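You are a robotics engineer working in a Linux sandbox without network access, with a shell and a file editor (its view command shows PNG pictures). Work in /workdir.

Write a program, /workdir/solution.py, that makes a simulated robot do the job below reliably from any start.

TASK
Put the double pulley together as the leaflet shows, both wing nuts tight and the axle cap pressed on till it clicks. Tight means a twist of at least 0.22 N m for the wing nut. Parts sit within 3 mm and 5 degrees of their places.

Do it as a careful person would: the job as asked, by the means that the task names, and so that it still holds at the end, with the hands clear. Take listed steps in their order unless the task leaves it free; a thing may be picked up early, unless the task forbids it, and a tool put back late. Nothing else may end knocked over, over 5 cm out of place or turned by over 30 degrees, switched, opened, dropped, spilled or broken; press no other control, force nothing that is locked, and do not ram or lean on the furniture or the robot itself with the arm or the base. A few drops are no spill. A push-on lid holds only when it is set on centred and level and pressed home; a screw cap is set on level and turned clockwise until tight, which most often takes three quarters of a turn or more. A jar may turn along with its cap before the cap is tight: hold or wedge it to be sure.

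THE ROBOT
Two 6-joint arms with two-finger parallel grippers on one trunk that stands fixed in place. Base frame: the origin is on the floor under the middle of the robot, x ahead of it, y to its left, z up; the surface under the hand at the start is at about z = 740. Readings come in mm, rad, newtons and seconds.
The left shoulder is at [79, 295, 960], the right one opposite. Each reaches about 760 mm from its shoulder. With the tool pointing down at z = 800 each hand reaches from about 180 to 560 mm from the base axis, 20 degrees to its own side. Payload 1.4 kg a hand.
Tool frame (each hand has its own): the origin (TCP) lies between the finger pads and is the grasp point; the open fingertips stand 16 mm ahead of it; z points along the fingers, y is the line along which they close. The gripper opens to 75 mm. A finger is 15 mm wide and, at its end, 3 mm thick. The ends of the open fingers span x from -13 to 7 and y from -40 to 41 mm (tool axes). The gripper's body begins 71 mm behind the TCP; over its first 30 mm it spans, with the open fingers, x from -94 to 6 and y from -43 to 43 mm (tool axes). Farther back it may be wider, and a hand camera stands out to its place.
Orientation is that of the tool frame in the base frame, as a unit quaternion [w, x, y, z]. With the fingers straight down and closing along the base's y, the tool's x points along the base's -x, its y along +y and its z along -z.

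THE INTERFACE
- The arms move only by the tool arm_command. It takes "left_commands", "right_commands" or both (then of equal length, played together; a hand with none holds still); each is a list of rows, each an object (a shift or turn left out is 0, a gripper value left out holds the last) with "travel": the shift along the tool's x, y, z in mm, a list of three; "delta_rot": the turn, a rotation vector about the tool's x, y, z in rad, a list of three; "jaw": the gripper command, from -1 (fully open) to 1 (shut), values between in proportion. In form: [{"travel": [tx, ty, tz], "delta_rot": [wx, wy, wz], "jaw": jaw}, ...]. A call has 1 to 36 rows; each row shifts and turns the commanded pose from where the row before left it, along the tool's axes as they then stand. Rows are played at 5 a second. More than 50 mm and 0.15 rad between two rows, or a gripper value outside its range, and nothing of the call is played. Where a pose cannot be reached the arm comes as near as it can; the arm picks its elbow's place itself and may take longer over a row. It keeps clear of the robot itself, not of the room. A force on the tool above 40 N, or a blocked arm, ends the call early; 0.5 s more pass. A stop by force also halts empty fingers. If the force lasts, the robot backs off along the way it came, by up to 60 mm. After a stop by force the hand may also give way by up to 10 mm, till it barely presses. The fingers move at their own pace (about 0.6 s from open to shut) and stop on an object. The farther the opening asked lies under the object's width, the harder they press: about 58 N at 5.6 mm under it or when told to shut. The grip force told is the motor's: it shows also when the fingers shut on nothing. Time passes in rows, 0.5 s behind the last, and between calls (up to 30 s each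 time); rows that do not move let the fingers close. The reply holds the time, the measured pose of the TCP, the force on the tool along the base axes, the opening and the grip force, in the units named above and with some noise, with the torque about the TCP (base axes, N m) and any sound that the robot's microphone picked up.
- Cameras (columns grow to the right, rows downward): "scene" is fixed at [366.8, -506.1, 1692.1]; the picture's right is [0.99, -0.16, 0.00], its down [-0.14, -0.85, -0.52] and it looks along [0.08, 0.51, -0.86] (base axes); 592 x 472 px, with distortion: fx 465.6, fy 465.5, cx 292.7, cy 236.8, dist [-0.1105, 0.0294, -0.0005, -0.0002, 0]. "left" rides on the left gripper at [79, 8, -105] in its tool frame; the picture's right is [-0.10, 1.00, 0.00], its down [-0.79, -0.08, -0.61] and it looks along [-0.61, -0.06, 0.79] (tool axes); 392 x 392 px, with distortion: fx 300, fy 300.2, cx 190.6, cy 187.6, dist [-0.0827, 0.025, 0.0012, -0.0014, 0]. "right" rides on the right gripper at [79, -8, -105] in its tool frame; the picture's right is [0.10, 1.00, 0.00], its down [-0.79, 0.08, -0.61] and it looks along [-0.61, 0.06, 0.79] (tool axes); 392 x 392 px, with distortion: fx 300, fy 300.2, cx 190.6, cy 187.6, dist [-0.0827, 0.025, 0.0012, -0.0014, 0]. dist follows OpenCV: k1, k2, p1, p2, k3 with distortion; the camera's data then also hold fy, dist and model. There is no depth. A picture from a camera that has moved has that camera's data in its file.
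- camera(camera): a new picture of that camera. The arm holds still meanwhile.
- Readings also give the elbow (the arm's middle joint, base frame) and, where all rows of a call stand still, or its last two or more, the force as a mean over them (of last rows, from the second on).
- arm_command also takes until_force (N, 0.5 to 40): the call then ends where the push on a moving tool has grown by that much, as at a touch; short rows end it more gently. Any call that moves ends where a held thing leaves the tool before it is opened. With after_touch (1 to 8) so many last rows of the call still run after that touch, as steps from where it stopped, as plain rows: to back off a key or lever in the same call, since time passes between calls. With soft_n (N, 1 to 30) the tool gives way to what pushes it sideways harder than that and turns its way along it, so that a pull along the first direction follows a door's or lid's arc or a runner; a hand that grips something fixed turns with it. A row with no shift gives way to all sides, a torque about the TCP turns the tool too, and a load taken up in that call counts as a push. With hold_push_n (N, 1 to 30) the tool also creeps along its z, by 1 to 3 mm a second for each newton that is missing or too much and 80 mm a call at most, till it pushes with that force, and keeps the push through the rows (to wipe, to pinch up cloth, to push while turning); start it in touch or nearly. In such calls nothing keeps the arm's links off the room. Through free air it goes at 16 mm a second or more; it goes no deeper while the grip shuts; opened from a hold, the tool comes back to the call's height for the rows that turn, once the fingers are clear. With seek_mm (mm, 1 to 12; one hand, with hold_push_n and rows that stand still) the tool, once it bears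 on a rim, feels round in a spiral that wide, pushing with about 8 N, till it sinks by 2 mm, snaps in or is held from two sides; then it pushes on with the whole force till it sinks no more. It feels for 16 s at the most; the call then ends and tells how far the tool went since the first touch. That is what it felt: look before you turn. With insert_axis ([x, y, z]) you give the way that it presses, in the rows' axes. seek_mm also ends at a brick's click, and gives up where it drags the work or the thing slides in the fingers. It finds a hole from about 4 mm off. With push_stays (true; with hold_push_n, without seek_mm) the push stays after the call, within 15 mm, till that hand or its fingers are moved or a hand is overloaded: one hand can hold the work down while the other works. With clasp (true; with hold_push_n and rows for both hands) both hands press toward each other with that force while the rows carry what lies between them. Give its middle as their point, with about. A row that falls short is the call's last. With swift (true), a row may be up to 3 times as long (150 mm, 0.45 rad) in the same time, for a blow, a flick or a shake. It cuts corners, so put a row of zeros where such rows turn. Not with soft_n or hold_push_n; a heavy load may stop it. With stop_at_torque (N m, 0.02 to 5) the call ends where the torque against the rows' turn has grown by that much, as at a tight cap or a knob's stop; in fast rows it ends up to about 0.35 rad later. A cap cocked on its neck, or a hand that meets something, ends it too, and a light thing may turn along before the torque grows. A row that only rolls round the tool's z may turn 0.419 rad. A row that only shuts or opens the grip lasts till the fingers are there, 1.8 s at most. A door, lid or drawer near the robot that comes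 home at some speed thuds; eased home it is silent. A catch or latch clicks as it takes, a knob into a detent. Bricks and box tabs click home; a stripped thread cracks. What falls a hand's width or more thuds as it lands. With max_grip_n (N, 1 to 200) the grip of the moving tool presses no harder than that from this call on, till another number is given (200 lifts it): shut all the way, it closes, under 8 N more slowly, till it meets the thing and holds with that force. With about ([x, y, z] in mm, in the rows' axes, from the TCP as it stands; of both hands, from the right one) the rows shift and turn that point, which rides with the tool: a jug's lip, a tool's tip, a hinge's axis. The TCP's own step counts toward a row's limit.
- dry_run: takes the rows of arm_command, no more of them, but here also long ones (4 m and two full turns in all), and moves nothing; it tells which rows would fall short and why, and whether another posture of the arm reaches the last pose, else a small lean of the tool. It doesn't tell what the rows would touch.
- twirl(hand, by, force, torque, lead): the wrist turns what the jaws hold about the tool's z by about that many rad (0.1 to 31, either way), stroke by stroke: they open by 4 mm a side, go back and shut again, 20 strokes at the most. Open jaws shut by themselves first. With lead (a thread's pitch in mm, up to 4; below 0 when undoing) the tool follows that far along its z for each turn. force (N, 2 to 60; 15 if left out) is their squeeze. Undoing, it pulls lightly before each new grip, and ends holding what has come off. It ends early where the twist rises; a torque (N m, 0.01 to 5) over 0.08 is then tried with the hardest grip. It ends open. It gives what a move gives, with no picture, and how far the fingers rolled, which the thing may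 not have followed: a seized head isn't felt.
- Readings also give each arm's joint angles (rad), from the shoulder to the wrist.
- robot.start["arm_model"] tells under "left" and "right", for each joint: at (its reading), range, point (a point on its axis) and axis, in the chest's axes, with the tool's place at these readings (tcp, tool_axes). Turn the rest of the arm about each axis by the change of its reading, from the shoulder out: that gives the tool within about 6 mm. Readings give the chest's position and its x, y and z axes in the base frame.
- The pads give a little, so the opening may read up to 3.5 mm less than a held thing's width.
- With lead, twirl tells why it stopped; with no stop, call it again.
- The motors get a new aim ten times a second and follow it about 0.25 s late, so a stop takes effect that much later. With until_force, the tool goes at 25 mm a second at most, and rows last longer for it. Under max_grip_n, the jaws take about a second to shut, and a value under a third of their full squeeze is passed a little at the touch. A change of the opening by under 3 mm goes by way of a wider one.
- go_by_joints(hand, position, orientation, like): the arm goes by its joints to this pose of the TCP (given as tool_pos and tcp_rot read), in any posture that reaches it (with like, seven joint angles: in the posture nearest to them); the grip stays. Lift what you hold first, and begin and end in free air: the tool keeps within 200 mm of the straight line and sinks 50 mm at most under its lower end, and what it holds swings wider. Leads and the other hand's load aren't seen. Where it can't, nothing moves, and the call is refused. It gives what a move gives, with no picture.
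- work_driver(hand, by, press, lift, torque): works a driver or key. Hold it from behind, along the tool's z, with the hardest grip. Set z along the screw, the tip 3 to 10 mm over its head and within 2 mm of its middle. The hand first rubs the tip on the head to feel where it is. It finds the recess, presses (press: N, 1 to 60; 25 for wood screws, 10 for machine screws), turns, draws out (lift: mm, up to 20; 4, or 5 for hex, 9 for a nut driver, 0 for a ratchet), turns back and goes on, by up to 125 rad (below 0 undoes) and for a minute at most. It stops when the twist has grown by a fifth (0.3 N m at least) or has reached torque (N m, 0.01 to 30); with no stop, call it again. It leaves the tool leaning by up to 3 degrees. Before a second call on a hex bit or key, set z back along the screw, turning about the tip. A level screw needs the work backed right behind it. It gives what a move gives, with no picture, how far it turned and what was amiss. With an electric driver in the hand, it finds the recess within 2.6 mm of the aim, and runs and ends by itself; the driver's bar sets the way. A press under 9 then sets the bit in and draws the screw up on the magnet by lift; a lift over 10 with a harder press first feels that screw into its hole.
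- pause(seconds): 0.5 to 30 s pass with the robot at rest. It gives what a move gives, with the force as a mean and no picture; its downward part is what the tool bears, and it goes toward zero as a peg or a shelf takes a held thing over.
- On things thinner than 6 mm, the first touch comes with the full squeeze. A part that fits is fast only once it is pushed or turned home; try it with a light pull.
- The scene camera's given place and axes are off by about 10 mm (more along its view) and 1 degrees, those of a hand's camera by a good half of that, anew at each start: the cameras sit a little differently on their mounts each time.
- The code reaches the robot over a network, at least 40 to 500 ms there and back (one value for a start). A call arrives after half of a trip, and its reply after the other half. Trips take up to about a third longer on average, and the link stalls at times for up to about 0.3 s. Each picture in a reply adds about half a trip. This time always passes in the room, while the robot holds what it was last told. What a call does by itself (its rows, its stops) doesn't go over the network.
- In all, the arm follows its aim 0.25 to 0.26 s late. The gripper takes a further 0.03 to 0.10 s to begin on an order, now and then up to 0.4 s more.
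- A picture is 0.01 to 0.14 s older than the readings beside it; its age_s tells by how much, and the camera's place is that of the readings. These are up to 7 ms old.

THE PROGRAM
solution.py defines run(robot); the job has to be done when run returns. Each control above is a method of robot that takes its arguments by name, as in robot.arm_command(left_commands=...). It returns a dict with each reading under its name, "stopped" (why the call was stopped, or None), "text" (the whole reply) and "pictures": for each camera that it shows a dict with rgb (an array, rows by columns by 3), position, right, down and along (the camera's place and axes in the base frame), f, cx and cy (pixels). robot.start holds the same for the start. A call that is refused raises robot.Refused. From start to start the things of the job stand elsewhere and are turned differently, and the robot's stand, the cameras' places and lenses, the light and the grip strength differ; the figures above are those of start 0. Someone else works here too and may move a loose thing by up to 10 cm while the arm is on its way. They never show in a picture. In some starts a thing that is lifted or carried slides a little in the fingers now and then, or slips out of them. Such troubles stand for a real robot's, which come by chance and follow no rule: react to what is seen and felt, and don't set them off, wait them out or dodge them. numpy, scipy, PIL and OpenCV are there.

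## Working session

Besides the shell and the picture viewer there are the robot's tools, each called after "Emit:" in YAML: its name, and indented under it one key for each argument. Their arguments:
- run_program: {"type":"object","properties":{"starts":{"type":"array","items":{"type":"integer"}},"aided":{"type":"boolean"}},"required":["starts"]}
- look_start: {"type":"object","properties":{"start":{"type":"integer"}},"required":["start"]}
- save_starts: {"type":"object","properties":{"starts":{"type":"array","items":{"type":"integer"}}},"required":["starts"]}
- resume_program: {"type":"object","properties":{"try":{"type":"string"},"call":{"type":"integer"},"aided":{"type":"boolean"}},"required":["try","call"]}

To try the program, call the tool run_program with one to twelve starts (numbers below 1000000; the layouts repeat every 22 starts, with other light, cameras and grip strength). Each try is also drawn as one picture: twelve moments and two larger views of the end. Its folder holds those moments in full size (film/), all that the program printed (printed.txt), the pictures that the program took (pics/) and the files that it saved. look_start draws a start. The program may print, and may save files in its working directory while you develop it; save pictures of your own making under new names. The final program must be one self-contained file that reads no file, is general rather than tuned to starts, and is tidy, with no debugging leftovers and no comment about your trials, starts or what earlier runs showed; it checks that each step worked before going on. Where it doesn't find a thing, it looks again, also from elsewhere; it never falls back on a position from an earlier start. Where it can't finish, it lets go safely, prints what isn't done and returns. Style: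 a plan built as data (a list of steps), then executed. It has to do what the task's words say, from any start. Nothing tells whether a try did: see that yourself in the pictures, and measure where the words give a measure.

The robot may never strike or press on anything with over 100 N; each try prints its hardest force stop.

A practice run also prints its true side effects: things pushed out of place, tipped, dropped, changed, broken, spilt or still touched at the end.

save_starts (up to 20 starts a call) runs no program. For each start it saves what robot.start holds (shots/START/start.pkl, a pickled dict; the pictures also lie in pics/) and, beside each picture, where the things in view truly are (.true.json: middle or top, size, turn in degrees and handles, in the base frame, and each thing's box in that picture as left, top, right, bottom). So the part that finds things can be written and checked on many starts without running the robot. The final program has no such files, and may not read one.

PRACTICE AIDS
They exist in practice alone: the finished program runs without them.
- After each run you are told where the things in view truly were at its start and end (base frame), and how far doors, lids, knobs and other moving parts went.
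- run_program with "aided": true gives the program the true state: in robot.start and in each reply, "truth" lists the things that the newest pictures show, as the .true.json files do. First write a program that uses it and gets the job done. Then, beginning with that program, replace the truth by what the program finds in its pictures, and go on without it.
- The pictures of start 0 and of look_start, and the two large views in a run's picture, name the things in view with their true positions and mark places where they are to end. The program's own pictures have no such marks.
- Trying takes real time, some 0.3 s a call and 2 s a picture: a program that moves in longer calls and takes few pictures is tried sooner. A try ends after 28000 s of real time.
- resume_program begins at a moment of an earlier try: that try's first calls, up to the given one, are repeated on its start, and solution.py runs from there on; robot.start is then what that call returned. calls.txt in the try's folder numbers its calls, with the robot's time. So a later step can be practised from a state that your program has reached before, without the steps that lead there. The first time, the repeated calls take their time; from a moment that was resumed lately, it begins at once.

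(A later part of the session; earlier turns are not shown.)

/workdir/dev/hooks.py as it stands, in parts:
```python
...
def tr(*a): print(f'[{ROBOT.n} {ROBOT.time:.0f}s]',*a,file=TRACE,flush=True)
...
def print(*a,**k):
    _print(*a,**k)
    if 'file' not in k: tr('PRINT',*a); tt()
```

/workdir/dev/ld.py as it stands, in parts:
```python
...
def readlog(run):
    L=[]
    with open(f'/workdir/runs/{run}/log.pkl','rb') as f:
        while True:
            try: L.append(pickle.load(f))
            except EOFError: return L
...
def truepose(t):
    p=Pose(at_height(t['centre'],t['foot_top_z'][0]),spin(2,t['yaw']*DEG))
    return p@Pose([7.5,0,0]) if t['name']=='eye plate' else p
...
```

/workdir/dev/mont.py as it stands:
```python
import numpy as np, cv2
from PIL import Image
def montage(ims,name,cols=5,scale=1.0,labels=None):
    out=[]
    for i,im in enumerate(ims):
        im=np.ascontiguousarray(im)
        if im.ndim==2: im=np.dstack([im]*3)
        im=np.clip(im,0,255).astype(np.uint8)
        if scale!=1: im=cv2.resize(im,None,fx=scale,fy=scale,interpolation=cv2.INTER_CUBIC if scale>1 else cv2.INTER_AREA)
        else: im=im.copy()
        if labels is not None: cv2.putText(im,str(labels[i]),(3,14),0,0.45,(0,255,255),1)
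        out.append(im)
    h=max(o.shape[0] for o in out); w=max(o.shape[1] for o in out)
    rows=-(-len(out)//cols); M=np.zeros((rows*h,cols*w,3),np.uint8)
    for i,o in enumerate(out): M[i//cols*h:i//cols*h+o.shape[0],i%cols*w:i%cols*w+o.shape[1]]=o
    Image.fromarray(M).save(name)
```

```bash
cd /workdir; cat > dev/pl2.py <<'E'
import sys,glob,re
for run in sys.argv[1:]:
  for d in sorted(glob.glob(f'/workdir/runs/{run}_*'),key=lambda d:int(d.split('start')[-1])):
    T=open(d+'/trace.txt').read().split('\n'); o=[]; last=None
    for i,l in enumerate(T):
        m=re.search(r'pick_up +2 \[(.*?)\] h(\S+).* w (\S+)',l)
        if m: last=m
        m=re.search(r'find_post (\w+) plate .*lean (\d+)',l)
        if m:
            n=0; slip=''
            for k in T[i+1:]:
                if '] find_post' in k or 'STEP' in k or 'PRINT' in k: slip='!'*('PRINT' in k); break
                n+='] line_up' in k
            p=[float(x) for x in last.group(1).split()]
            import math
            o.append(f'{m.group(1)[:3]} lean{m.group(2)} r{math.hypot(p[0]-60,p[1]-300):.0f} rel{(float(last.group(2))-math.degrees(math.atan2(p[1]-300,p[0]-60))+180)%360-180:.0f} w{last.group(3)} n={n}{slip} |')
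    print(d.split('/')[-1],*o)
E
python dev/pl2.py 018 019
```

```text
018_start0
018_start1 eye lean0 r411 rel-69 w57.9 n=1 | che lean0 r510 rel-74 w57.9 n=1 |
018_start3 eye lean12 r387 rel-63 w57.3 n=1 |
018_start5 eye lean12 r376 rel-88 w57.6 n=4 | che lean11 r482 rel-89 w57.6 n=4 |
018_start6 eye lean12 r399 rel-103 w57.5 n=1 | che lean0 r507 rel78 w57.9 n=1 |
018_start8 eye lean12 r382 rel-75 w57.6 n=4 | che lean12 r486 rel-79 w57.3 n=7 |
018_start10 eye lean0 r405 rel88 w58.1 n=1 |
018_start11 eye lean0 r385 rel-72 w57.8 n=1 | che lean10 r484 rel-76 w57.4 n=7 |
018_start12 eye lean10 r461 rel53 w57.6 n=4 | che lean12 r551 rel58 w57.6 n=2 |
018_start13 eye lean10 r400 rel-72 w57.3 n=7 | che lean0 r500 rel104 w57.7 n=4 |
018_start14 eye lean12 r372 rel-85 w57.4 n=1 | che lean12 r476 rel91 w57.4 n=1 |
018_start17 eye lean15 r388 rel-89 w57.4 n=1 | che lean14 r491 rel-89 w57.4 n=1 |
019_start0 eye lean0 r417 rel57 w58.0 n=3 |
019_start2 eye lean10 r396 rel67 w57.4 n=1 | che lean12 r497 rel-108 w57.4 n=3 |
019_start7 eye lean12 r432 rel-100 w57.5 n=1 | che lean5 r537 rel-99 w58.0 n=14 |
019_start9 eye lean0 r378 rel85 w57.9 n=8 | che lean15 r481 rel-93 w57.6 n=1 |
019_start15 eye lean12 r373 rel-95 w57.5 n=1 | che lean15 r480 rel-93 w57.3 n=2 |
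019_start16 eye lean15 r396 rel-72 w57.5 n=2 | che lean15 r498 rel-76 w57.5 n=1 |
019_start18 eye lean15 r399 rel-93 w57.7 n=1 | che lean0 r506 rel86 w58.0 n=6 |
019_start19 eye lean12 r406 rel-90 w57.4 n=2 | che lean0 r514 rel89 w57.7 n=3 |
019_start20 eye lean0 r382 rel-82 w58.0 n=0! | eye lean12 r373 rel-81 w57.4 n=0! | eye lean10 r361 rel124 w57.6 n=1! |
019_start21 eye lean0 r395 rel-87 w57.8 n=1 | che lean15 r499 rel-87 w57.6 n=2 |
019_start26 eye lean12 r410 rel-78 w57.5 n=1 | che lean0 r515 rel98 w57.9 n=3 |
019_start34 eye lean10 r458 rel53 w57.5 n=14! | eye lean1 r234 rel1 w57.8 n=14! | eye lean1 r233 rel-0 w57.8 n=14! | eye lean1 r233 rel-0 w57.8 n=1 | che lean12 r549 rel58 w57.5 n=2 |
```

```bash
cd /workdir; cat > dev/pl3.py <<'E'
exec(open('/workdir/dev/ld.py').read())
import re
run=sys.argv[1]; a,b=int(sys.argv[2]),int(sys.argv[3]); L=readlog(run)
T=open(f'/workdir/runs/{run}/trace.txt').read().split('\n')
for i,l in enumerate(T):
    m=re.match(r'\[(\d+) .*fit (\w+ plate) \[(.*?)\] (\S+)',l)
    if m and a<=int(m.group(1))<=b and 'fit frame' in T[i+1]:
        n=int(m.group(1)); tr={t['name']:t for t in L[n][2]['truth']}; f=re.search(r'frame \[(.*?)\] (\S+)',T[i+1])
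        p=np.array(m.group(3).split(),float); q=np.array(f.group(1).split(),float)
        tp,tf=tr[m.group(2)],tr['pulley frame']; P,F=truepose(tp),truepose(tf)
        k=next(x for x in T[i:] if re.search(r'find_post +\d+ \[',x)); z=re.search(r'\[\s*([-\d.]+) +([-\d.]+) +([-\d.]+) *\] h(\S+)',k[8:]).groups()
        print(n,'rel err',((p-q)-(P.p-F.p))[:2].round(1),'yaw %.1f/%.0f  %.1f/%.0f'%(float(m.group(4)),tp['yaw'],float(f.group(2)),tf['yaw']),'tilt',tp['tilt'],tp['foot_top_z'],'z %.1f'%p[2],'tap off',(np.array(z[:2],float)-q[:2]).round(1),z[2],z[3])
E
python dev/pl3.py 019_start34 366 1100; python dev/pl3.py 019_start7 660 800
```

```text
371 rel err [0.6 1.7] yaw 90.1/90  -90.3/90 tilt 1 [802.0, 809.0] z 802.4 tap off [ 1.8 -1.1] 800.09 -90.2
379 rel err [0.4 1.4] yaw 89.9/90  -90.4/90 tilt 1 [803.0, 809.0] z 803.3 tap off [ 2.7 -2.2] 800.4 -90.5
390 rel err [0.5 0.9] yaw 89.6/89  -90.3/90 tilt 1 [799.0, 809.0] z 800.8 tap off [ 2. -1.] 800.69 -90.2
399 rel err [0.8 0.9] yaw 89.9/90  -90.5/90 tilt 1 [800.0, 809.0] z 801.4 tap off [ 1.2 -0.9] 800.21 -90.3
409 rel err [0.6 0.6] yaw 89.4/89  -90.4/90 tilt 0 [803.0, 808.0] z 802.5 tap off [ 1.9 -1.9] 800.61 -90.3
417 rel err [-0.2  1.4] yaw 89.6/89  -90.5/90 tilt 2 [799.0, 809.0] z 800.5 tap off [ 2.9 -0.9] 799.97 -90.3
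426 rel err [0.8 1.2] yaw 89.5/89  -90.4/90 tilt 1 [803.0, 811.0] z 803.6 tap off [ 0.5 -1.8] 800.35 -90.6
435 rel err [0.4 0.7] yaw 89.7/89  -90.4/90 tilt 1 [803.0, 810.0] z 802.9 tap off [ 3.8 -3.3] 801.18 -90.3
443 rel err [0.2 0.4] yaw 89.4/89  -90.2/90 tilt 1 [803.0, 812.0] z 803.6 tap off [1.9 0.5] 800.4 -89.9
451 rel err [0.1 0.9] yaw 89.5/89  -90.4/90 tilt 1 [802.0, 810.0] z 802.7 tap off [ 0.8 -3. ] 800.67 -90.2
460 rel err [-0.   0.3] yaw 89.6/89  -90.4/90 tilt 1 [803.0, 810.0] z 803.0 tap off [ 3.  -0.3] 800.65 -90.0
469 rel err [0. 1.] yaw 89.7/90  -90.5/90 tilt 1 [800.0, 809.0] z 801.1 tap off [-0.4  0.1] 800.83 -90.2
478 rel err [0.8 0.9] yaw 89.1/89  -90.5/90 tilt 1 [802.0, 808.0] z 801.9 tap off [ 3.4 -3.4] 800.47 -90.3
486 rel err [0.9 1.2] yaw 89.6/89  -90.4/90 tilt 1 [801.0, 809.0] z 802.1 tap off [2.3 1.5] 799.95 -90.2
605 rel err [-0.1  1.3] yaw 89.7/90  -89.6/90 tilt 1 [800.0, 809.0] z 801.3 tap off [ 0.1 -2.2] 807.02 -89.9
613 rel err [0.1 0.8] yaw 90.6/90  -90.4/90 tilt 1 [801.0, 810.0] z 802.2 tap off [ 0.8 -1.5] 806.61 -90.4
621 rel err [0.  1.5] yaw 89.2/89  -90.5/90 tilt 1 [804.0, 811.0] z 804.6 tap off [ 1.5 -2.1] 806.82 -90.9
631 rel err [-0.7  0.6] yaw 89.8/90  -90.2/90 tilt 1 [805.0, 811.0] z 804.4 tap off [-0.3 -2.7] 806.85 -90.5
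641 rel err [-0.6  0.7] yaw 89.7/90  -90.2/90 tilt 2 [802.0, 812.0] z 803.5 tap off [ 1.1 -3.4] 806.47 -90.1
649 rel err [-0.6  0.9] yaw 89.8/90  -90.5/90 tilt 2 [800.0, 810.0] z 801.1 tap off [ 1.6 -0.4] 806.16 -90.9
659 rel err [-0.5  0.5] yaw 89.8/90  -90.4/90 tilt 2 [801.0, 811.0] z 802.2 tap off [-0.1 -2.4] 806.66 -90.9
670 rel err [-0.3  1.4] yaw 89.4/89  -90.4/90 tilt 1 [804.0, 812.0] z 804.7 tap off [ 2.2 -4.2] 806.8 -90.5
679 rel err [0.3 1.5] yaw 89.4/89  -90.5/90 tilt 1 [804.0, 812.0] z 804.6 tap off [ 0.3 -1.5] 806.89 -90.6
688 rel err [-0.5  1. ] yaw 89.3/89  -90.2/90 tilt 1 [805.0, 813.0] z 805.0 tap off [-0.6 -3.4] 806.83 -90.2
696 rel err [-0.1  1.3] yaw 89.5/89  -90.3/90 tilt 1 [804.0, 811.0] z 803.8 tap off [ 2.1 -2.3] 806.63 -90.3
705 rel err [0.4 0.8] yaw 89.9/90  -90.3/90 tilt 2 [801.0, 810.0] z 802.2 tap off [-2.3 -1.3] 806.58 -90.6
713 rel err [-0.6  1.3] yaw 90.2/90  -90.1/90 tilt 2 [800.0, 810.0] z 801.4 tap off [ 1.3 -4.2] 807.04 -90.3
722 rel err [0.1 0.9] yaw 90.1/90  -90.2/90 tilt 1 [805.0, 812.0] z 804.2 tap off [1.4 0.4] 806.12 -90.3
843 rel err [-0.1  1.2] yaw 90.4/90  -90.6/90 tilt 1 [801.0, 809.0] z 802.1 tap off [ 0.2 -0.9] 806.88 -90.7
853 rel err [-0.3  0.7] yaw 89.2/89  -90.4/90 tilt 1 [801.0, 810.0] z 802.3 tap off [0.  0.2] 807.03 -90.4
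862 rel err [-0.6  1. ] yaw 89.4/89  -90.5/90 tilt 1 [800.0, 809.0] z 801.7 tap off [1.1 0.4] 806.66 -90.5
870 rel err [-0.9  0.8] yaw 89.3/89  -90.5/90 tilt 1 [805.0, 813.0] z 804.9 tap off [-0.4  0.4] 806.77 -90.7
879 rel err [0.  0.5] yaw 89.4/89  -90.4/90 tilt 1 [804.0, 811.0] z 804.1 tap off [ 0.7 -2.3] 807.04 -90.4
887 rel err [-0.1  0.7] yaw 89.6/89  -90.6/90 tilt 2 [799.0, 810.0] z 800.4 tap off [1.7 1.8] 806.69 -90.6
896 rel err [-0.   0.8] yaw 89.2/89  -90.5/90 tilt 2 [802.0, 812.0] z 803.3 tap off [-0.5  0.3] 807.67 -90.6
905 rel err [-0.3  0.7] yaw 89.4/89  -90.4/90 tilt 2 [802.0, 812.0] z 803.3 tap off [ 1.3 -0.8] 807.56 -90.4
914 rel err [-0.2  1. ] yaw 89.3/89  -90.5/90 tilt 2 [801.0, 810.0] z 802.1 tap off [-0.7  0.6] 806.81 -90.6
922 rel err [-0.5  1.3] yaw 89.5/89  -90.5/90 tilt 1 [806.0, 814.0] z 805.8 tap off [-0.1 -1.5] 807.37 -90.6
932 rel err [-0.7  0.6] yaw 89.7/90  -90.5/90 tilt 1 [804.0, 812.0] z 804.1 tap off [2.3 1.7] 806.74 -90.5
942 rel err [-0.3  1.4] yaw 89.7/89  -90.4/90 tilt 1 [804.0, 812.0] z 804.2 tap off [-1.3  0.3] 806.62 -90.4
950 rel err [-0.4  0.8] yaw 89.3/89  -90.4/90 tilt 1 [801.0, 810.0] z 802.1 tap off [ 1.1 -2.9] 806.9 -90.7
958 rel err [-0.2  0.7] yaw 89.7/89  -90.3/90 tilt 1 [804.0, 812.0] z 804.4 tap off [2.1 1.8] 806.58 -90.6
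1081 rel err [0.2 1.3] yaw 90.1/90  -89.9/90 tilt 1 [801.0, 809.0] z 801.9 tap off [-0.1  0.5] 801.69 -90.3
670 rel err [0.2 0.8] yaw -88.2/-88  -89.2/91 tilt 2 [800.0, 808.0] z 803.0 tap off [-0.8  0.3] 801.6 -89.0
678 rel err [0.2 0.9] yaw -89.2/-89  -89.0/91 tilt 2 [803.0, 811.0] z 804.9 tap off [ 0.4 -0.5] 801.45 -89.0
686 rel err [0.5 0.7] yaw -88.9/-89  -89.4/91 tilt 1 [805.0, 811.0] z 806.4 tap off [ 0.8 -1.3] 801.57 -89.1
694 rel err [0.7 0.5] yaw -89.4/-89  -89.6/91 tilt 1 [804.0, 811.0] z 805.5 tap off [-0.1  0.1] 801.29 -89.6
705 rel err [0.  0.8] yaw -89.6/-89  -89.4/91 tilt 1 [802.0, 809.0] z 803.9 tap off [-0.7 -0.6] 801.66 -89.0
714 rel err [ 0.8 -0.1] yaw -89.2/-89  -89.3/91 tilt 1 [807.0, 812.0] z 808.0 tap off [-0.2  0.1] 801.18 -88.9
722 rel err [0.6 0.4] yaw -89.3/-89  -89.4/91 tilt 1 [806.0, 813.0] z 807.1 tap off [-1.2 -0.1] 801.6 -89.1
731 rel err [1.1 0.5] yaw -89.3/-89  -89.3/91 tilt 1 [803.0, 810.0] z 804.8 tap off [ 1.5 -0.3] 801.37 -89.3
740 rel err [0.7 0.8] yaw -89.2/-89  -89.4/91 tilt 1 [805.0, 812.0] z 806.8 tap off [-1.3  1.6] 801.05 -89.4
748 rel err [0.2 0.4] yaw -89.6/-89  -89.2/91 tilt 1 [804.0, 810.0] z 805.8 tap off [-0.7 -1.4] 801.16 -89.0
757 rel err [1.1 0.2] yaw -89.5/-89  -89.4/91 tilt 1 [807.0, 812.0] z 808.2 tap off [ 0.4 -0.1] 801.37 -89.7
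768 rel err [0.5 0.1] yaw -88.9/-89  -89.3/91 tilt 1 [803.0, 809.0] z 804.5 tap off [-2.1  0.3] 801.35 -89.1
776 rel err [ 0.8 -0.1] yaw -89.4/-89  -89.3/91 tilt 1 [807.0, 812.0] z 807.6 tap off [ 0.9 -1.6] 801.34 -89.1
785 rel err [0.7 0. ] yaw -89.2/-89  -89.3/91 tilt 1 [808.0, 814.0] z 809.4 tap off [0.9 2.2] 793.91 -89.4
```

```bash
cd /workdir; grep -l "seek_mm" dev/*.py; grep -n "seek_mm" dev/*.py | cut -c1-220; for r in runs/*/; do if grep -q "seek\|felt" $r/printed.txt $r/trace.txt 2>/dev/null; then echo $r; fi; done; ls runs | sed 's/_start.*//' | uniq -c | tr '\n' ' '; ls runs/019_start34/ck_*  | tr '\n' ' '
```

```text
dev/x2.py
dev/xbase.py
dev/x2.py:26:            if i%2: a.wait(2,hold_push_n=4,seek_mm=9); txt=[l for l in a.reply['text'].split('\n') if 'touch' in l or 'stopped' in l]
dev/xbase.py:68:            a.wait(2,hold_push_n=10,seek_mm=4); s.st(a,'seek'); print(a.reply['text'][-400:]); print('   err',a.pose.p-goal(top).p)
runs/009_start4/
      1 003       1 004       3 005       1 006      12 007       1 008       1 009       1 010       1 011       3 012       4 013       1 014       1 015       1 016       1 017      12 018      12 019       1 020 runs/019_start34/ck_1068.pkl runs/019_start34/ck_1092.pkl runs/019_start34/ck_1119.pkl runs/019_start34/ck_1171.pkl runs/019_start34/ck_1217.pkl runs/019_start34/ck_1248.pkl runs/019_start34/ck_1279.pkl runs/019_start34/ck_1320.pkl runs/019_start34/ck_1374.pkl runs/019_start34/ck_1435.pkl runs/019_start34/ck_1465.pkl runs/019_start34/ck_1480.pkl runs/019_start34/ck_191.pkl runs/019_start34/ck_209.pkl runs/019_start34/ck_257.pkl runs/019_start34/ck_323.pkl runs/019_start34/ck_358.pkl runs/019_start34/ck_591.pkl runs/019_start34/ck_830.pkl runs/019_start34/ck_90.pkl 
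```

```bash
cd /workdir; wc -l src/*.py; cat src/a_geometry.py src/b_arm.py
```

```text
  142 src/a_geometry.py
  292 src/b_arm.py
  102 src/c_view.py
  156 src/cc_shapes.py
  214 src/d_find.py
  113 src/e_calibrate.py
   97 src/f_grasp.py
  362 src/g_handle.py
  145 src/h_fasten.py
   59 src/i_plan.py
 1682 total
"""Puts the double pulley together as its leaflet shows.

Both hands first survey the table. The survey finds the parts and also calibrates each
arm and its camera. The frame is then set where both hands reach it, and the steps of
PLAN (at the end of the file) are carried out, each one checked before the next.

Lengths are in mm, angles in rad, forces in N; places are in the robot's base frame.
"""
from collections import Counter
from contextlib import suppress
from dataclasses import dataclass, field, replace
from itertools import permutations, product

import cv2
import numpy as np
from scipy import ndimage, spatial
from scipy.spatial.transform import Rotation

DEG = np.pi / 180


class Trouble(Exception):
    """A step did not work out."""


class Slipped(Trouble):
    """A part has left the hand that held it."""


class Lost(Trouble):
    """A part is not where it was last seen."""


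# --------------------------------------------------------------------------- geometry

UP = np.array([0.0, 0.0, 1.0])
FINGERS_DOWN = np.diag([-1.0, 1.0, -1.0])


def spin(axis, angle):
    """Rotation matrix about base axis 0, 1 or 2, or a stack of them."""
    angle = np.asarray(angle, float)
    i, j, k = axis, (axis + 1) % 3, (axis + 2) % 3
    matrix = np.zeros(angle.shape + (3, 3))
    matrix[..., i, i] = 1
    matrix[..., j, j] = matrix[..., k, k] = np.cos(angle)
    matrix[..., k, j] = np.sin(angle)
    matrix[..., j, k] = -np.sin(angle)
    return matrix


def rotation(vector):
    return Rotation.from_rotvec(vector).as_matrix()


def rotation_vector(matrix):
    return Rotation.from_matrix(matrix).as_rotvec()


def direction(angle):
    """Level unit vector(s) at that angle from the x axis."""
    angle = np.asarray(angle, float)
    return np.stack([np.cos(angle), np.sin(angle), np.zeros_like(angle)], -1)


def bearing(vector):
    return np.arctan2(vector[1], vector[0])


def wrapped(angle, period=2 * np.pi):
    return (angle + period / 2) % period - period / 2


def apart(a, b):
    """Level distance between points."""
    return np.linalg.norm(np.asarray(a)[..., :2] - np.asarray(b)[..., :2], axis=-1)


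def at_height(point, z):
    return np.array([point[0], point[1], z], float)


def attitude(heading, lean=0.0, toward=None):
    """Fingers down, the camera looking along heading, the fingertips leant toward a bearing."""
    toward = heading if toward is None else toward
    return spin(2, toward) @ spin(1, -lean) @ spin(2, heading - toward) @ FINGERS_DOWN


class Pose:
    """A place p and axes R; pose @ pose chains two, pose(points) maps points."""

    def __init__(self, p, R=np.eye(3)):
        self.p, self.R = np.array(p, float), np.array(R, float)

    def __matmul__(self, other):
        return Pose(self.p + self.R @ other.p, self.R @ other.R)

    def __call__(self, points):
        return np.asarray(points, float) @ self.R.T + self.p

    def __add__(self, shift):
        return Pose(self.p + shift, self.R)

    def inverse(self):
        return Pose(-self.R.T @ self.p, self.R.T)

    def standing(self, z):
        """The same place and turn, but upright and at that height."""
        return Pose(at_height(self.p, z), spin(2, self.yaw))

    @property
    def yaw(self):
        return bearing(self.R[:, 0])

    @property
    def heading(self):
        """Of a tool: the way that its camera looks."""
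        return bearing(self.R[:, 1]) - np.pi / 2


def distinct(poses):
    """The poses without those that are much like an earlier one."""
    kept = []
    for pose in poses:
        if all(np.linalg.norm(pose.p - other.p) > 3 or abs(wrapped(pose.yaw - other.yaw)) > 3 * DEG for other in kept):
            kept.append(pose)
    return kept


def rectangle(half):
    """Points all round a level rectangle about the origin."""
    corners = np.array([[1, 1], [-1, 1], [-1, -1], [1, -1], [1, 1]]) * half
    return np.array([np.interp(np.arange(0, 4, 1 / 80), range(5), column) for column in [*corners.T, np.zeros(5)]]).T


def least_squares(residuals, x, rounds=1, step=1e-3):
    """Gauss-Newton steps with a numerical Jacobian."""
    for _ in range(rounds):
        now = residuals(x)
        jacobian = np.array([residuals(x + d) - now for d in np.eye(len(x)) * step]).T / step
        x = x - np.linalg.solve(jacobian.T @ jacobian, jacobian.T @ now)
    return x


# --------------------------------------------------------------------------- the arms

UPPER_ARM, FOREARM, WRIST = 264.0, np.array([-60.0, 0.0, 245.0]), 74.0
SHOULDER_OUT, HAND = 20.0, np.array([44.0, 0.0, 166.3])
JOINT_LOW = np.array([-2.4, -1.50, 0.52, -1.50, -1.45, -2.0])
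JOINT_HIGH = np.array([2.4, 2.00, 3.00, 1.50, 1.45, 2.0])
TIP = 16.0                      # the fingertips' lead over the grasp point
FULL_OPENING = 75.0
OPEN_TIPS = np.array([[6.0, -39.15, 15.7], [6.0, 39.15, 15.7]])     # the corners that the camera sees
ROW_TRAVEL, ROW_TURN, ROWS_PER_CALL = 45.0, 0.14, 36
CRUISE = 850.0                  # height of the tool on its way across the table

# What calibration finds out about an arm: (usual value, spread) of each figure.
ERROR_MODEL = {
    "zero": (np.zeros(6), np.array([0.7, 1.2, 1.2, 3, 3, 3]) * DEG),
    "sag": (np.array([0.08, -0.12, 0.95, 0.2]) * DEG, np.array([0.02, 0.04, 0.15, 0.1]) * DEG),
    "shift": (np.zeros(3), np.full(3, 4.0)),
    "tilt": (np.array([0.25, -0.55]) * DEG, np.full(2, 0.3 * DEG)),
    "camera_shift": (np.zeros(3), np.full(3, 5.0)),
    "camera_turn": (np.zeros(3), np.full(3, 0.5 * DEG)),
}
ERROR_COUNT = sum(len(usual) for usual, _ in ERROR_MODEL.values())
MID_POSTURE = np.array([0.0, 0.8, 1.6, 0.74, 0.0, 0.0])


def forward(q):
    """Place and axes of the tool, seen from the arm's base, for joint angles q (one set or a stack)."""
    axes = spin(2, q[..., 0])
    place = axes @ [SHOULDER_OUT, 0, 0]
    for bend, link in ((q[..., 1], [0, 0, UPPER_ARM]), (q[..., 2], FOREARM),
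                       (q[..., 3] - np.pi, [0, 0, -WRIST])):
        axes = axes @ spin(1, bend)
        place = place + axes @ link
    axes = axes @ spin(0, q[..., 4]) @ FINGERS_DOWN @ spin(2, q[..., 5])
    return place + axes @ HAND, axes


def wrist_angles(axes):
    """Pitch, side lean and roll of tool axes that are given in the arm's own plane."""
    pitch, side = np.arctan2(axes[0, 2], -axes[2, 2]), np.arcsin(np.clip(axes[1, 2], -1, 1))
    rest = (spin(1, -pitch) @ spin(0, side) @ FINGERS_DOWN).T @ axes
    return pitch, side, np.arctan2(rest[1, 0], rest[0, 0])


def joints_for(base, pose):
    """Joint angles for a tool pose; the elbow comes out straight where it is too far."""
    pose = base.inverse() @ pose
    wrist = pose(-HAND)
    swing = bearing(wrist)
    pitch, side, roll = wrist_angles(spin(2, -swing) @ pose.R)
    out = np.hypot(*wrist[:2]) - WRIST * np.sin(pitch) - SHOULDER_OUT
    up = wrist[2] + WRIST * np.cos(pitch)
    forearm = np.linalg.norm(FOREARM)
    cosine = (out ** 2 + up ** 2 - UPPER_ARM ** 2 - forearm ** 2) / (2 * UPPER_ARM * forearm)
    bend = np.arccos(np.clip(cosine, -1, 1))
    shoulder = np.arctan2(out, up) - np.arctan2(forearm * np.sin(bend), UPPER_ARM + forearm * np.cos(bend))
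    elbow = bend + np.arctan2(-FOREARM[0], FOREARM[2])
    return np.array([swing, shoulder, elbow, np.pi - pitch - shoulder - elbow, side, roll])


def joint_errors(q, errors):
    """How far the links truly stand from the motors' readings: zero points and sag."""
    shoulder, elbow = q[..., 1], q[..., 1] + q[..., 2]
    pitch = np.pi - elbow - q[..., 3]
    on_elbow = 1.55 * np.sin(pitch) + 0.0186 * (FOREARM[2] * np.sin(elbow) + FOREARM[0] * np.cos(elbow)) - 4.5
    on_shoulder = on_elbow + 0.0294 * UPPER_ARM * np.sin(shoulder) - 4.0
    total = np.broadcast_to(errors["zero"], q.shape).copy()
    total[..., 1:5] += errors["sag"] * np.stack([on_shoulder, on_elbow, np.sin(pitch), np.sin(q[..., 4])], -1)
    return total


class Arm:
    """One arm with its hand. Poses are true ones unless they are called read or aim."""

    def __init__(self, robot, name):
        self.robot, self.name = robot, name
        self.side = side = 1 if name == "left" else -1
        self.base = Pose([60, 300 * side, 960])
        self.mount = Pose([79.2, 7.75 * side, -104.7], Rotation.from_matrix(np.array(
            [[-0.0974 * side, 0.9952, 0], [-0.7867, -0.077 * side, -0.6125],
             [-0.6096, -0.0597 * side, 0.7905]]).T).as_matrix())
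        self.set_errors(np.zeros(ERROR_COUNT))
        self.reply = robot.start
        self.reading_bias, self.wood = np.zeros(3), np.zeros(3)
        self.aim = self.read_pose()
        self.parked, self.adrift, self.clicks = False, False, 0

    # Calibration

    def set_errors(self, scores):
        """Takes the arm's errors as multiples of their spreads."""
        self.scores, self.errors, at = np.array(scores), {}, 0
        for key, (usual, spread) in ERROR_MODEL.items():
            self.errors[key] = usual + spread * scores[at:at + len(usual)]
            at += len(usual)
        tilt = rotation(np.r_[self.errors["tilt"] * [self.side, 1], 0])
        drift = tilt @ forward(MID_POSTURE + self.errors["zero"])[0] - forward(MID_POSTURE)[0]
        self.true_base = Pose(self.base.p + self.errors["shift"] - drift, tilt)
        self.true_mount = Pose(self.mount.p + self.errors["camera_shift"],
                               rotation(self.errors["camera_turn"]) @ self.mount.R)

    def true_tool(self, q):
        place, axes = forward(q + joint_errors(q, self.errors))
        return self.true_base(place), self.true_base.R @ axes

    def read_joints_for(self, pose):
        true = joints_for(self.true_base, pose)
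        return true - joint_errors(true - joint_errors(true, self.errors), self.errors)

    def as_read(self, pose):
        return self.base @ Pose(*forward(self.read_joints_for(pose)))

    def room(self, pose):
        """How far the joints stay from their working limits; below zero is out of reach."""
        q = self.read_joints_for(pose)
        return min((q - JOINT_LOW).min(), (JOINT_HIGH - q).min())

    # Readings

    def read_pose(self):
        w, x, y, z = self.reply[f"{self.name}_tcp_rot"]
        return Pose(self.reply[f"{self.name}_tool_pos"] + self.reading_bias,
                    Rotation.from_quat([x, y, z, w]).as_matrix())

    @property
    def pose(self):
        return Pose(*self.true_tool(joints_for(self.base, self.read_pose())))

    @property
    def aimed(self):
        """The pose in which the tool would come to rest without friction or load."""
        return Pose(*self.true_tool(joints_for(self.base, self.aim)))

    @property
    def opening(self):
        return self.reply[f"{self.name}_width"]

    @property
    def force(self):
        return np.array(self.reply[f"{self.name}_force"])

    @property
    def torque(self):
        """With which something resists a clockwise turn of the hand."""
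        return self.reply[f"{self.name}_moment"][2]

    def bearing_of(self, point):
        return bearing(point - self.base.p)

    def look(self):
        picture = self.robot.camera(camera=self.name)["pictures"][self.name]
        axes = np.array([picture["right"], picture["down"], picture["along"]]).T
        tool = Pose(picture["position"], Rotation.from_matrix(axes).as_matrix()) @ self.mount.inverse()
        self.reading_bias += 0.3 * (tool.p - self.read_pose().p)
        return View(self, picture, joints_for(self.base, tool))

    # Motion

    def play(self, aims, opening=None, **options):
        """Plays one row for each aim. Tells whether all were played without a stop."""
        self.parked = False
        for first in range(0, len(aims), ROWS_PER_CALL):
            rows, before = [], self.aim
            for aim in aims[first:first + ROWS_PER_CALL]:
                step, self.aim = self.aim.inverse() @ aim, aim
                rows.append({"travel": step.p.round(4).tolist(),
                             "delta_rot": rotation_vector(step.R).round(7).tolist()})
                if opening is not None:
                    rows[-1]["jaw"] = float(np.clip(1 - 2 * opening / FULL_OPENING, -1, 1))
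            try:
                self.reply = self.robot.arm_command(**{f"{self.name}_commands": rows}, **options)
            except self.robot.Refused as refusal:
                self.aim = before
                raise Trouble(f"the {self.name} arm refused a move: {refusal}") from refusal
            stopped, heard = self.reply["stopped"], str(self.reply.get("heard"))
            self.clicks += "snap" in heard or "click" in heard
            if stopped or "out of reach" in self.reply["text"]:
                self.aim, self.adrift = self.read_pose(), True
            if stopped and "left the tool" in stopped:
                raise Slipped(f"it slipped out of the {self.name} hand")
            if stopped:
                return False
        return True

    def move(self, aims, opening=None):
        """Plays rows that are not meant to be stopped, and comes to rest."""
        if not self.play(aims + aims[-1:], opening):
            raise Trouble(f"the {self.name} arm was {self.reply['stopped']}")

    def to_polar(self, pose):
        offset = pose.p - self.base.p
        swing = bearing(offset)
        return np.r_[swing, np.hypot(*offset[:2]), offset[2], wrist_angles(spin(2, -swing) @ pose.R)]

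    def from_polar(self, polar):
        swing, out, up, pitch, side, roll = polar
        return Pose(self.base.p + out * direction(swing) + up * UP,
                    spin(2, swing) @ spin(1, -pitch) @ spin(0, side) @ FINGERS_DOWN @ spin(2, roll))

    def route(self, start, goal, travel, turn=ROW_TURN):
        """Aims that lead round the arm's base from one pose to another, easing in and out."""
        a, b = self.to_polar(start), self.to_polar(goal)
        change = np.abs(b - a)
        length = np.linalg.norm([change[0] * max(a[1], b[1]), change[1], change[2]])
        count = int(1.35 * max(length / travel, (change[0] + np.linalg.norm(change[3:])) / turn)) + 1
        share = np.arange(1, count + 1) / count
        aims = []
        for part in share - 0.3 * np.sin(2 * np.pi * share) / (2 * np.pi):
            polar = a + part * (b - a)
            while self.read_joints_for(self.from_polar(polar))[2] < JOINT_LOW[2] - 0.04 and polar[1] > 200:
                polar[1] -= 1
            aims.append(self.as_read(self.from_polar(polar)))
        return aims

    def go(self, *goals, travel=ROW_TRAVEL, opening=None):
        """Moves through free air by way of these poses."""
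        start, aims = self.aimed, []
        for goal in goals:
            aims += self.route(start, goal, travel)
            start = goal
        self.move(aims, opening)

    def rise(self):
        if self.pose.p[2] < CRUISE - 15:
            self.go(Pose(at_height(self.pose.p, CRUISE), self.pose.R), travel=25)

    def renew_aim(self):
        """Rows only add up, so the robot's aim drifts from ours; naming the pose outright puts that right."""
        x, y, z, w = Rotation.from_matrix(self.aim.R).as_quat()
        with suppress(self.robot.Refused):
            self.reply = self.robot.go_by_joints(hand=self.name, position=self.aim.p.tolist(), orientation=[w, x, y, z],
                                                 like=list(self.reply[f"{self.name}_joint angles"]))
            self.adrift = False

    def fly(self, goal, opening=None):
        """Rises clear of everything on the table, crosses it and comes down to a pose."""
        self.rise()
        if self.adrift:
            self.renew_aim()
        self.go(Pose(at_height(goal.p, max(CRUISE, goal.p[2] + 12)), goal.R), goal, travel=35, opening=opening)

    def steer(self, goal, travel=10.0, level=False):
        """Moves the aim by what the tool is short of the goal, which also takes up friction."""
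        now, wanted = self.read_pose(), self.as_read(goal)
        shift, turn = wanted.p - now.p, rotation_vector(wanted.R @ now.R.T)
        self.shift(at_height(shift, 0) if level else shift, travel, turn)

    def shift(self, shift, travel=10.0, turn=np.zeros(3)):
        count = int(max(np.linalg.norm(shift) / travel, np.linalg.norm(turn) / ROW_TURN)) + 1
        self.move([Pose(self.aim.p + shift * share, rotation(turn * share) @ self.aim.R)
                   for share in np.arange(1, count + 1) / count])

    def lag(self):
        """How far the tool stays above its aim; this grows as it presses on something."""
        return self.read_pose().p[2] - self.aim.p[2]

    def touch_down(self, most):
        """Goes on down till the tool bears lightly on something. Tells whether it does."""
        free = self.lag()
        for _ in range(int(np.ceil(most / 4))):
            self.shift(-4 * UP, travel=2.1)
            if self.lag() > free + 3:
                return True
        return False

    def press(self, depth):
        """Sinks the aim below a tool that bears on something, till that clicks or the aim is so deep."""
        free, clicks = self.lag(), self.clicks
        while self.clicks == clicks and self.lag() < free + depth and self.force[2] < 28:
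            self.shift(-6 * UP, travel=3.1)
        self.shift(-6 * UP, travel=3.1)
        self.shift((self.lag() - free) * UP)

    def relax(self):
        """Takes the aim back to where the tool is, so that it neither pushes nor twists."""
        now = self.read_pose()
        self.shift(now.p - self.aim.p, turn=rotation_vector(now.R @ self.aim.R.T))

    def set_jaws(self, opening):
        self.move([self.aim], opening)

    def twist(self, goal, opening, turn, **options):
        """Sets the jaws, then turns the hand briskly to a pose. Tells whether nothing stopped it."""
        aims = self.route(self.aimed, goal, ROW_TRAVEL, turn)
        return self.play([self.aim] + aims + aims[-1:], opening, swift=True, **options)

    def park(self):
        if not self.parked:
            self.fly(self.from_polar([45 * DEG * self.side, 270, -40, 0, 0, 0]), FULL_OPENING)
            self.parked = self.adrift = True
```

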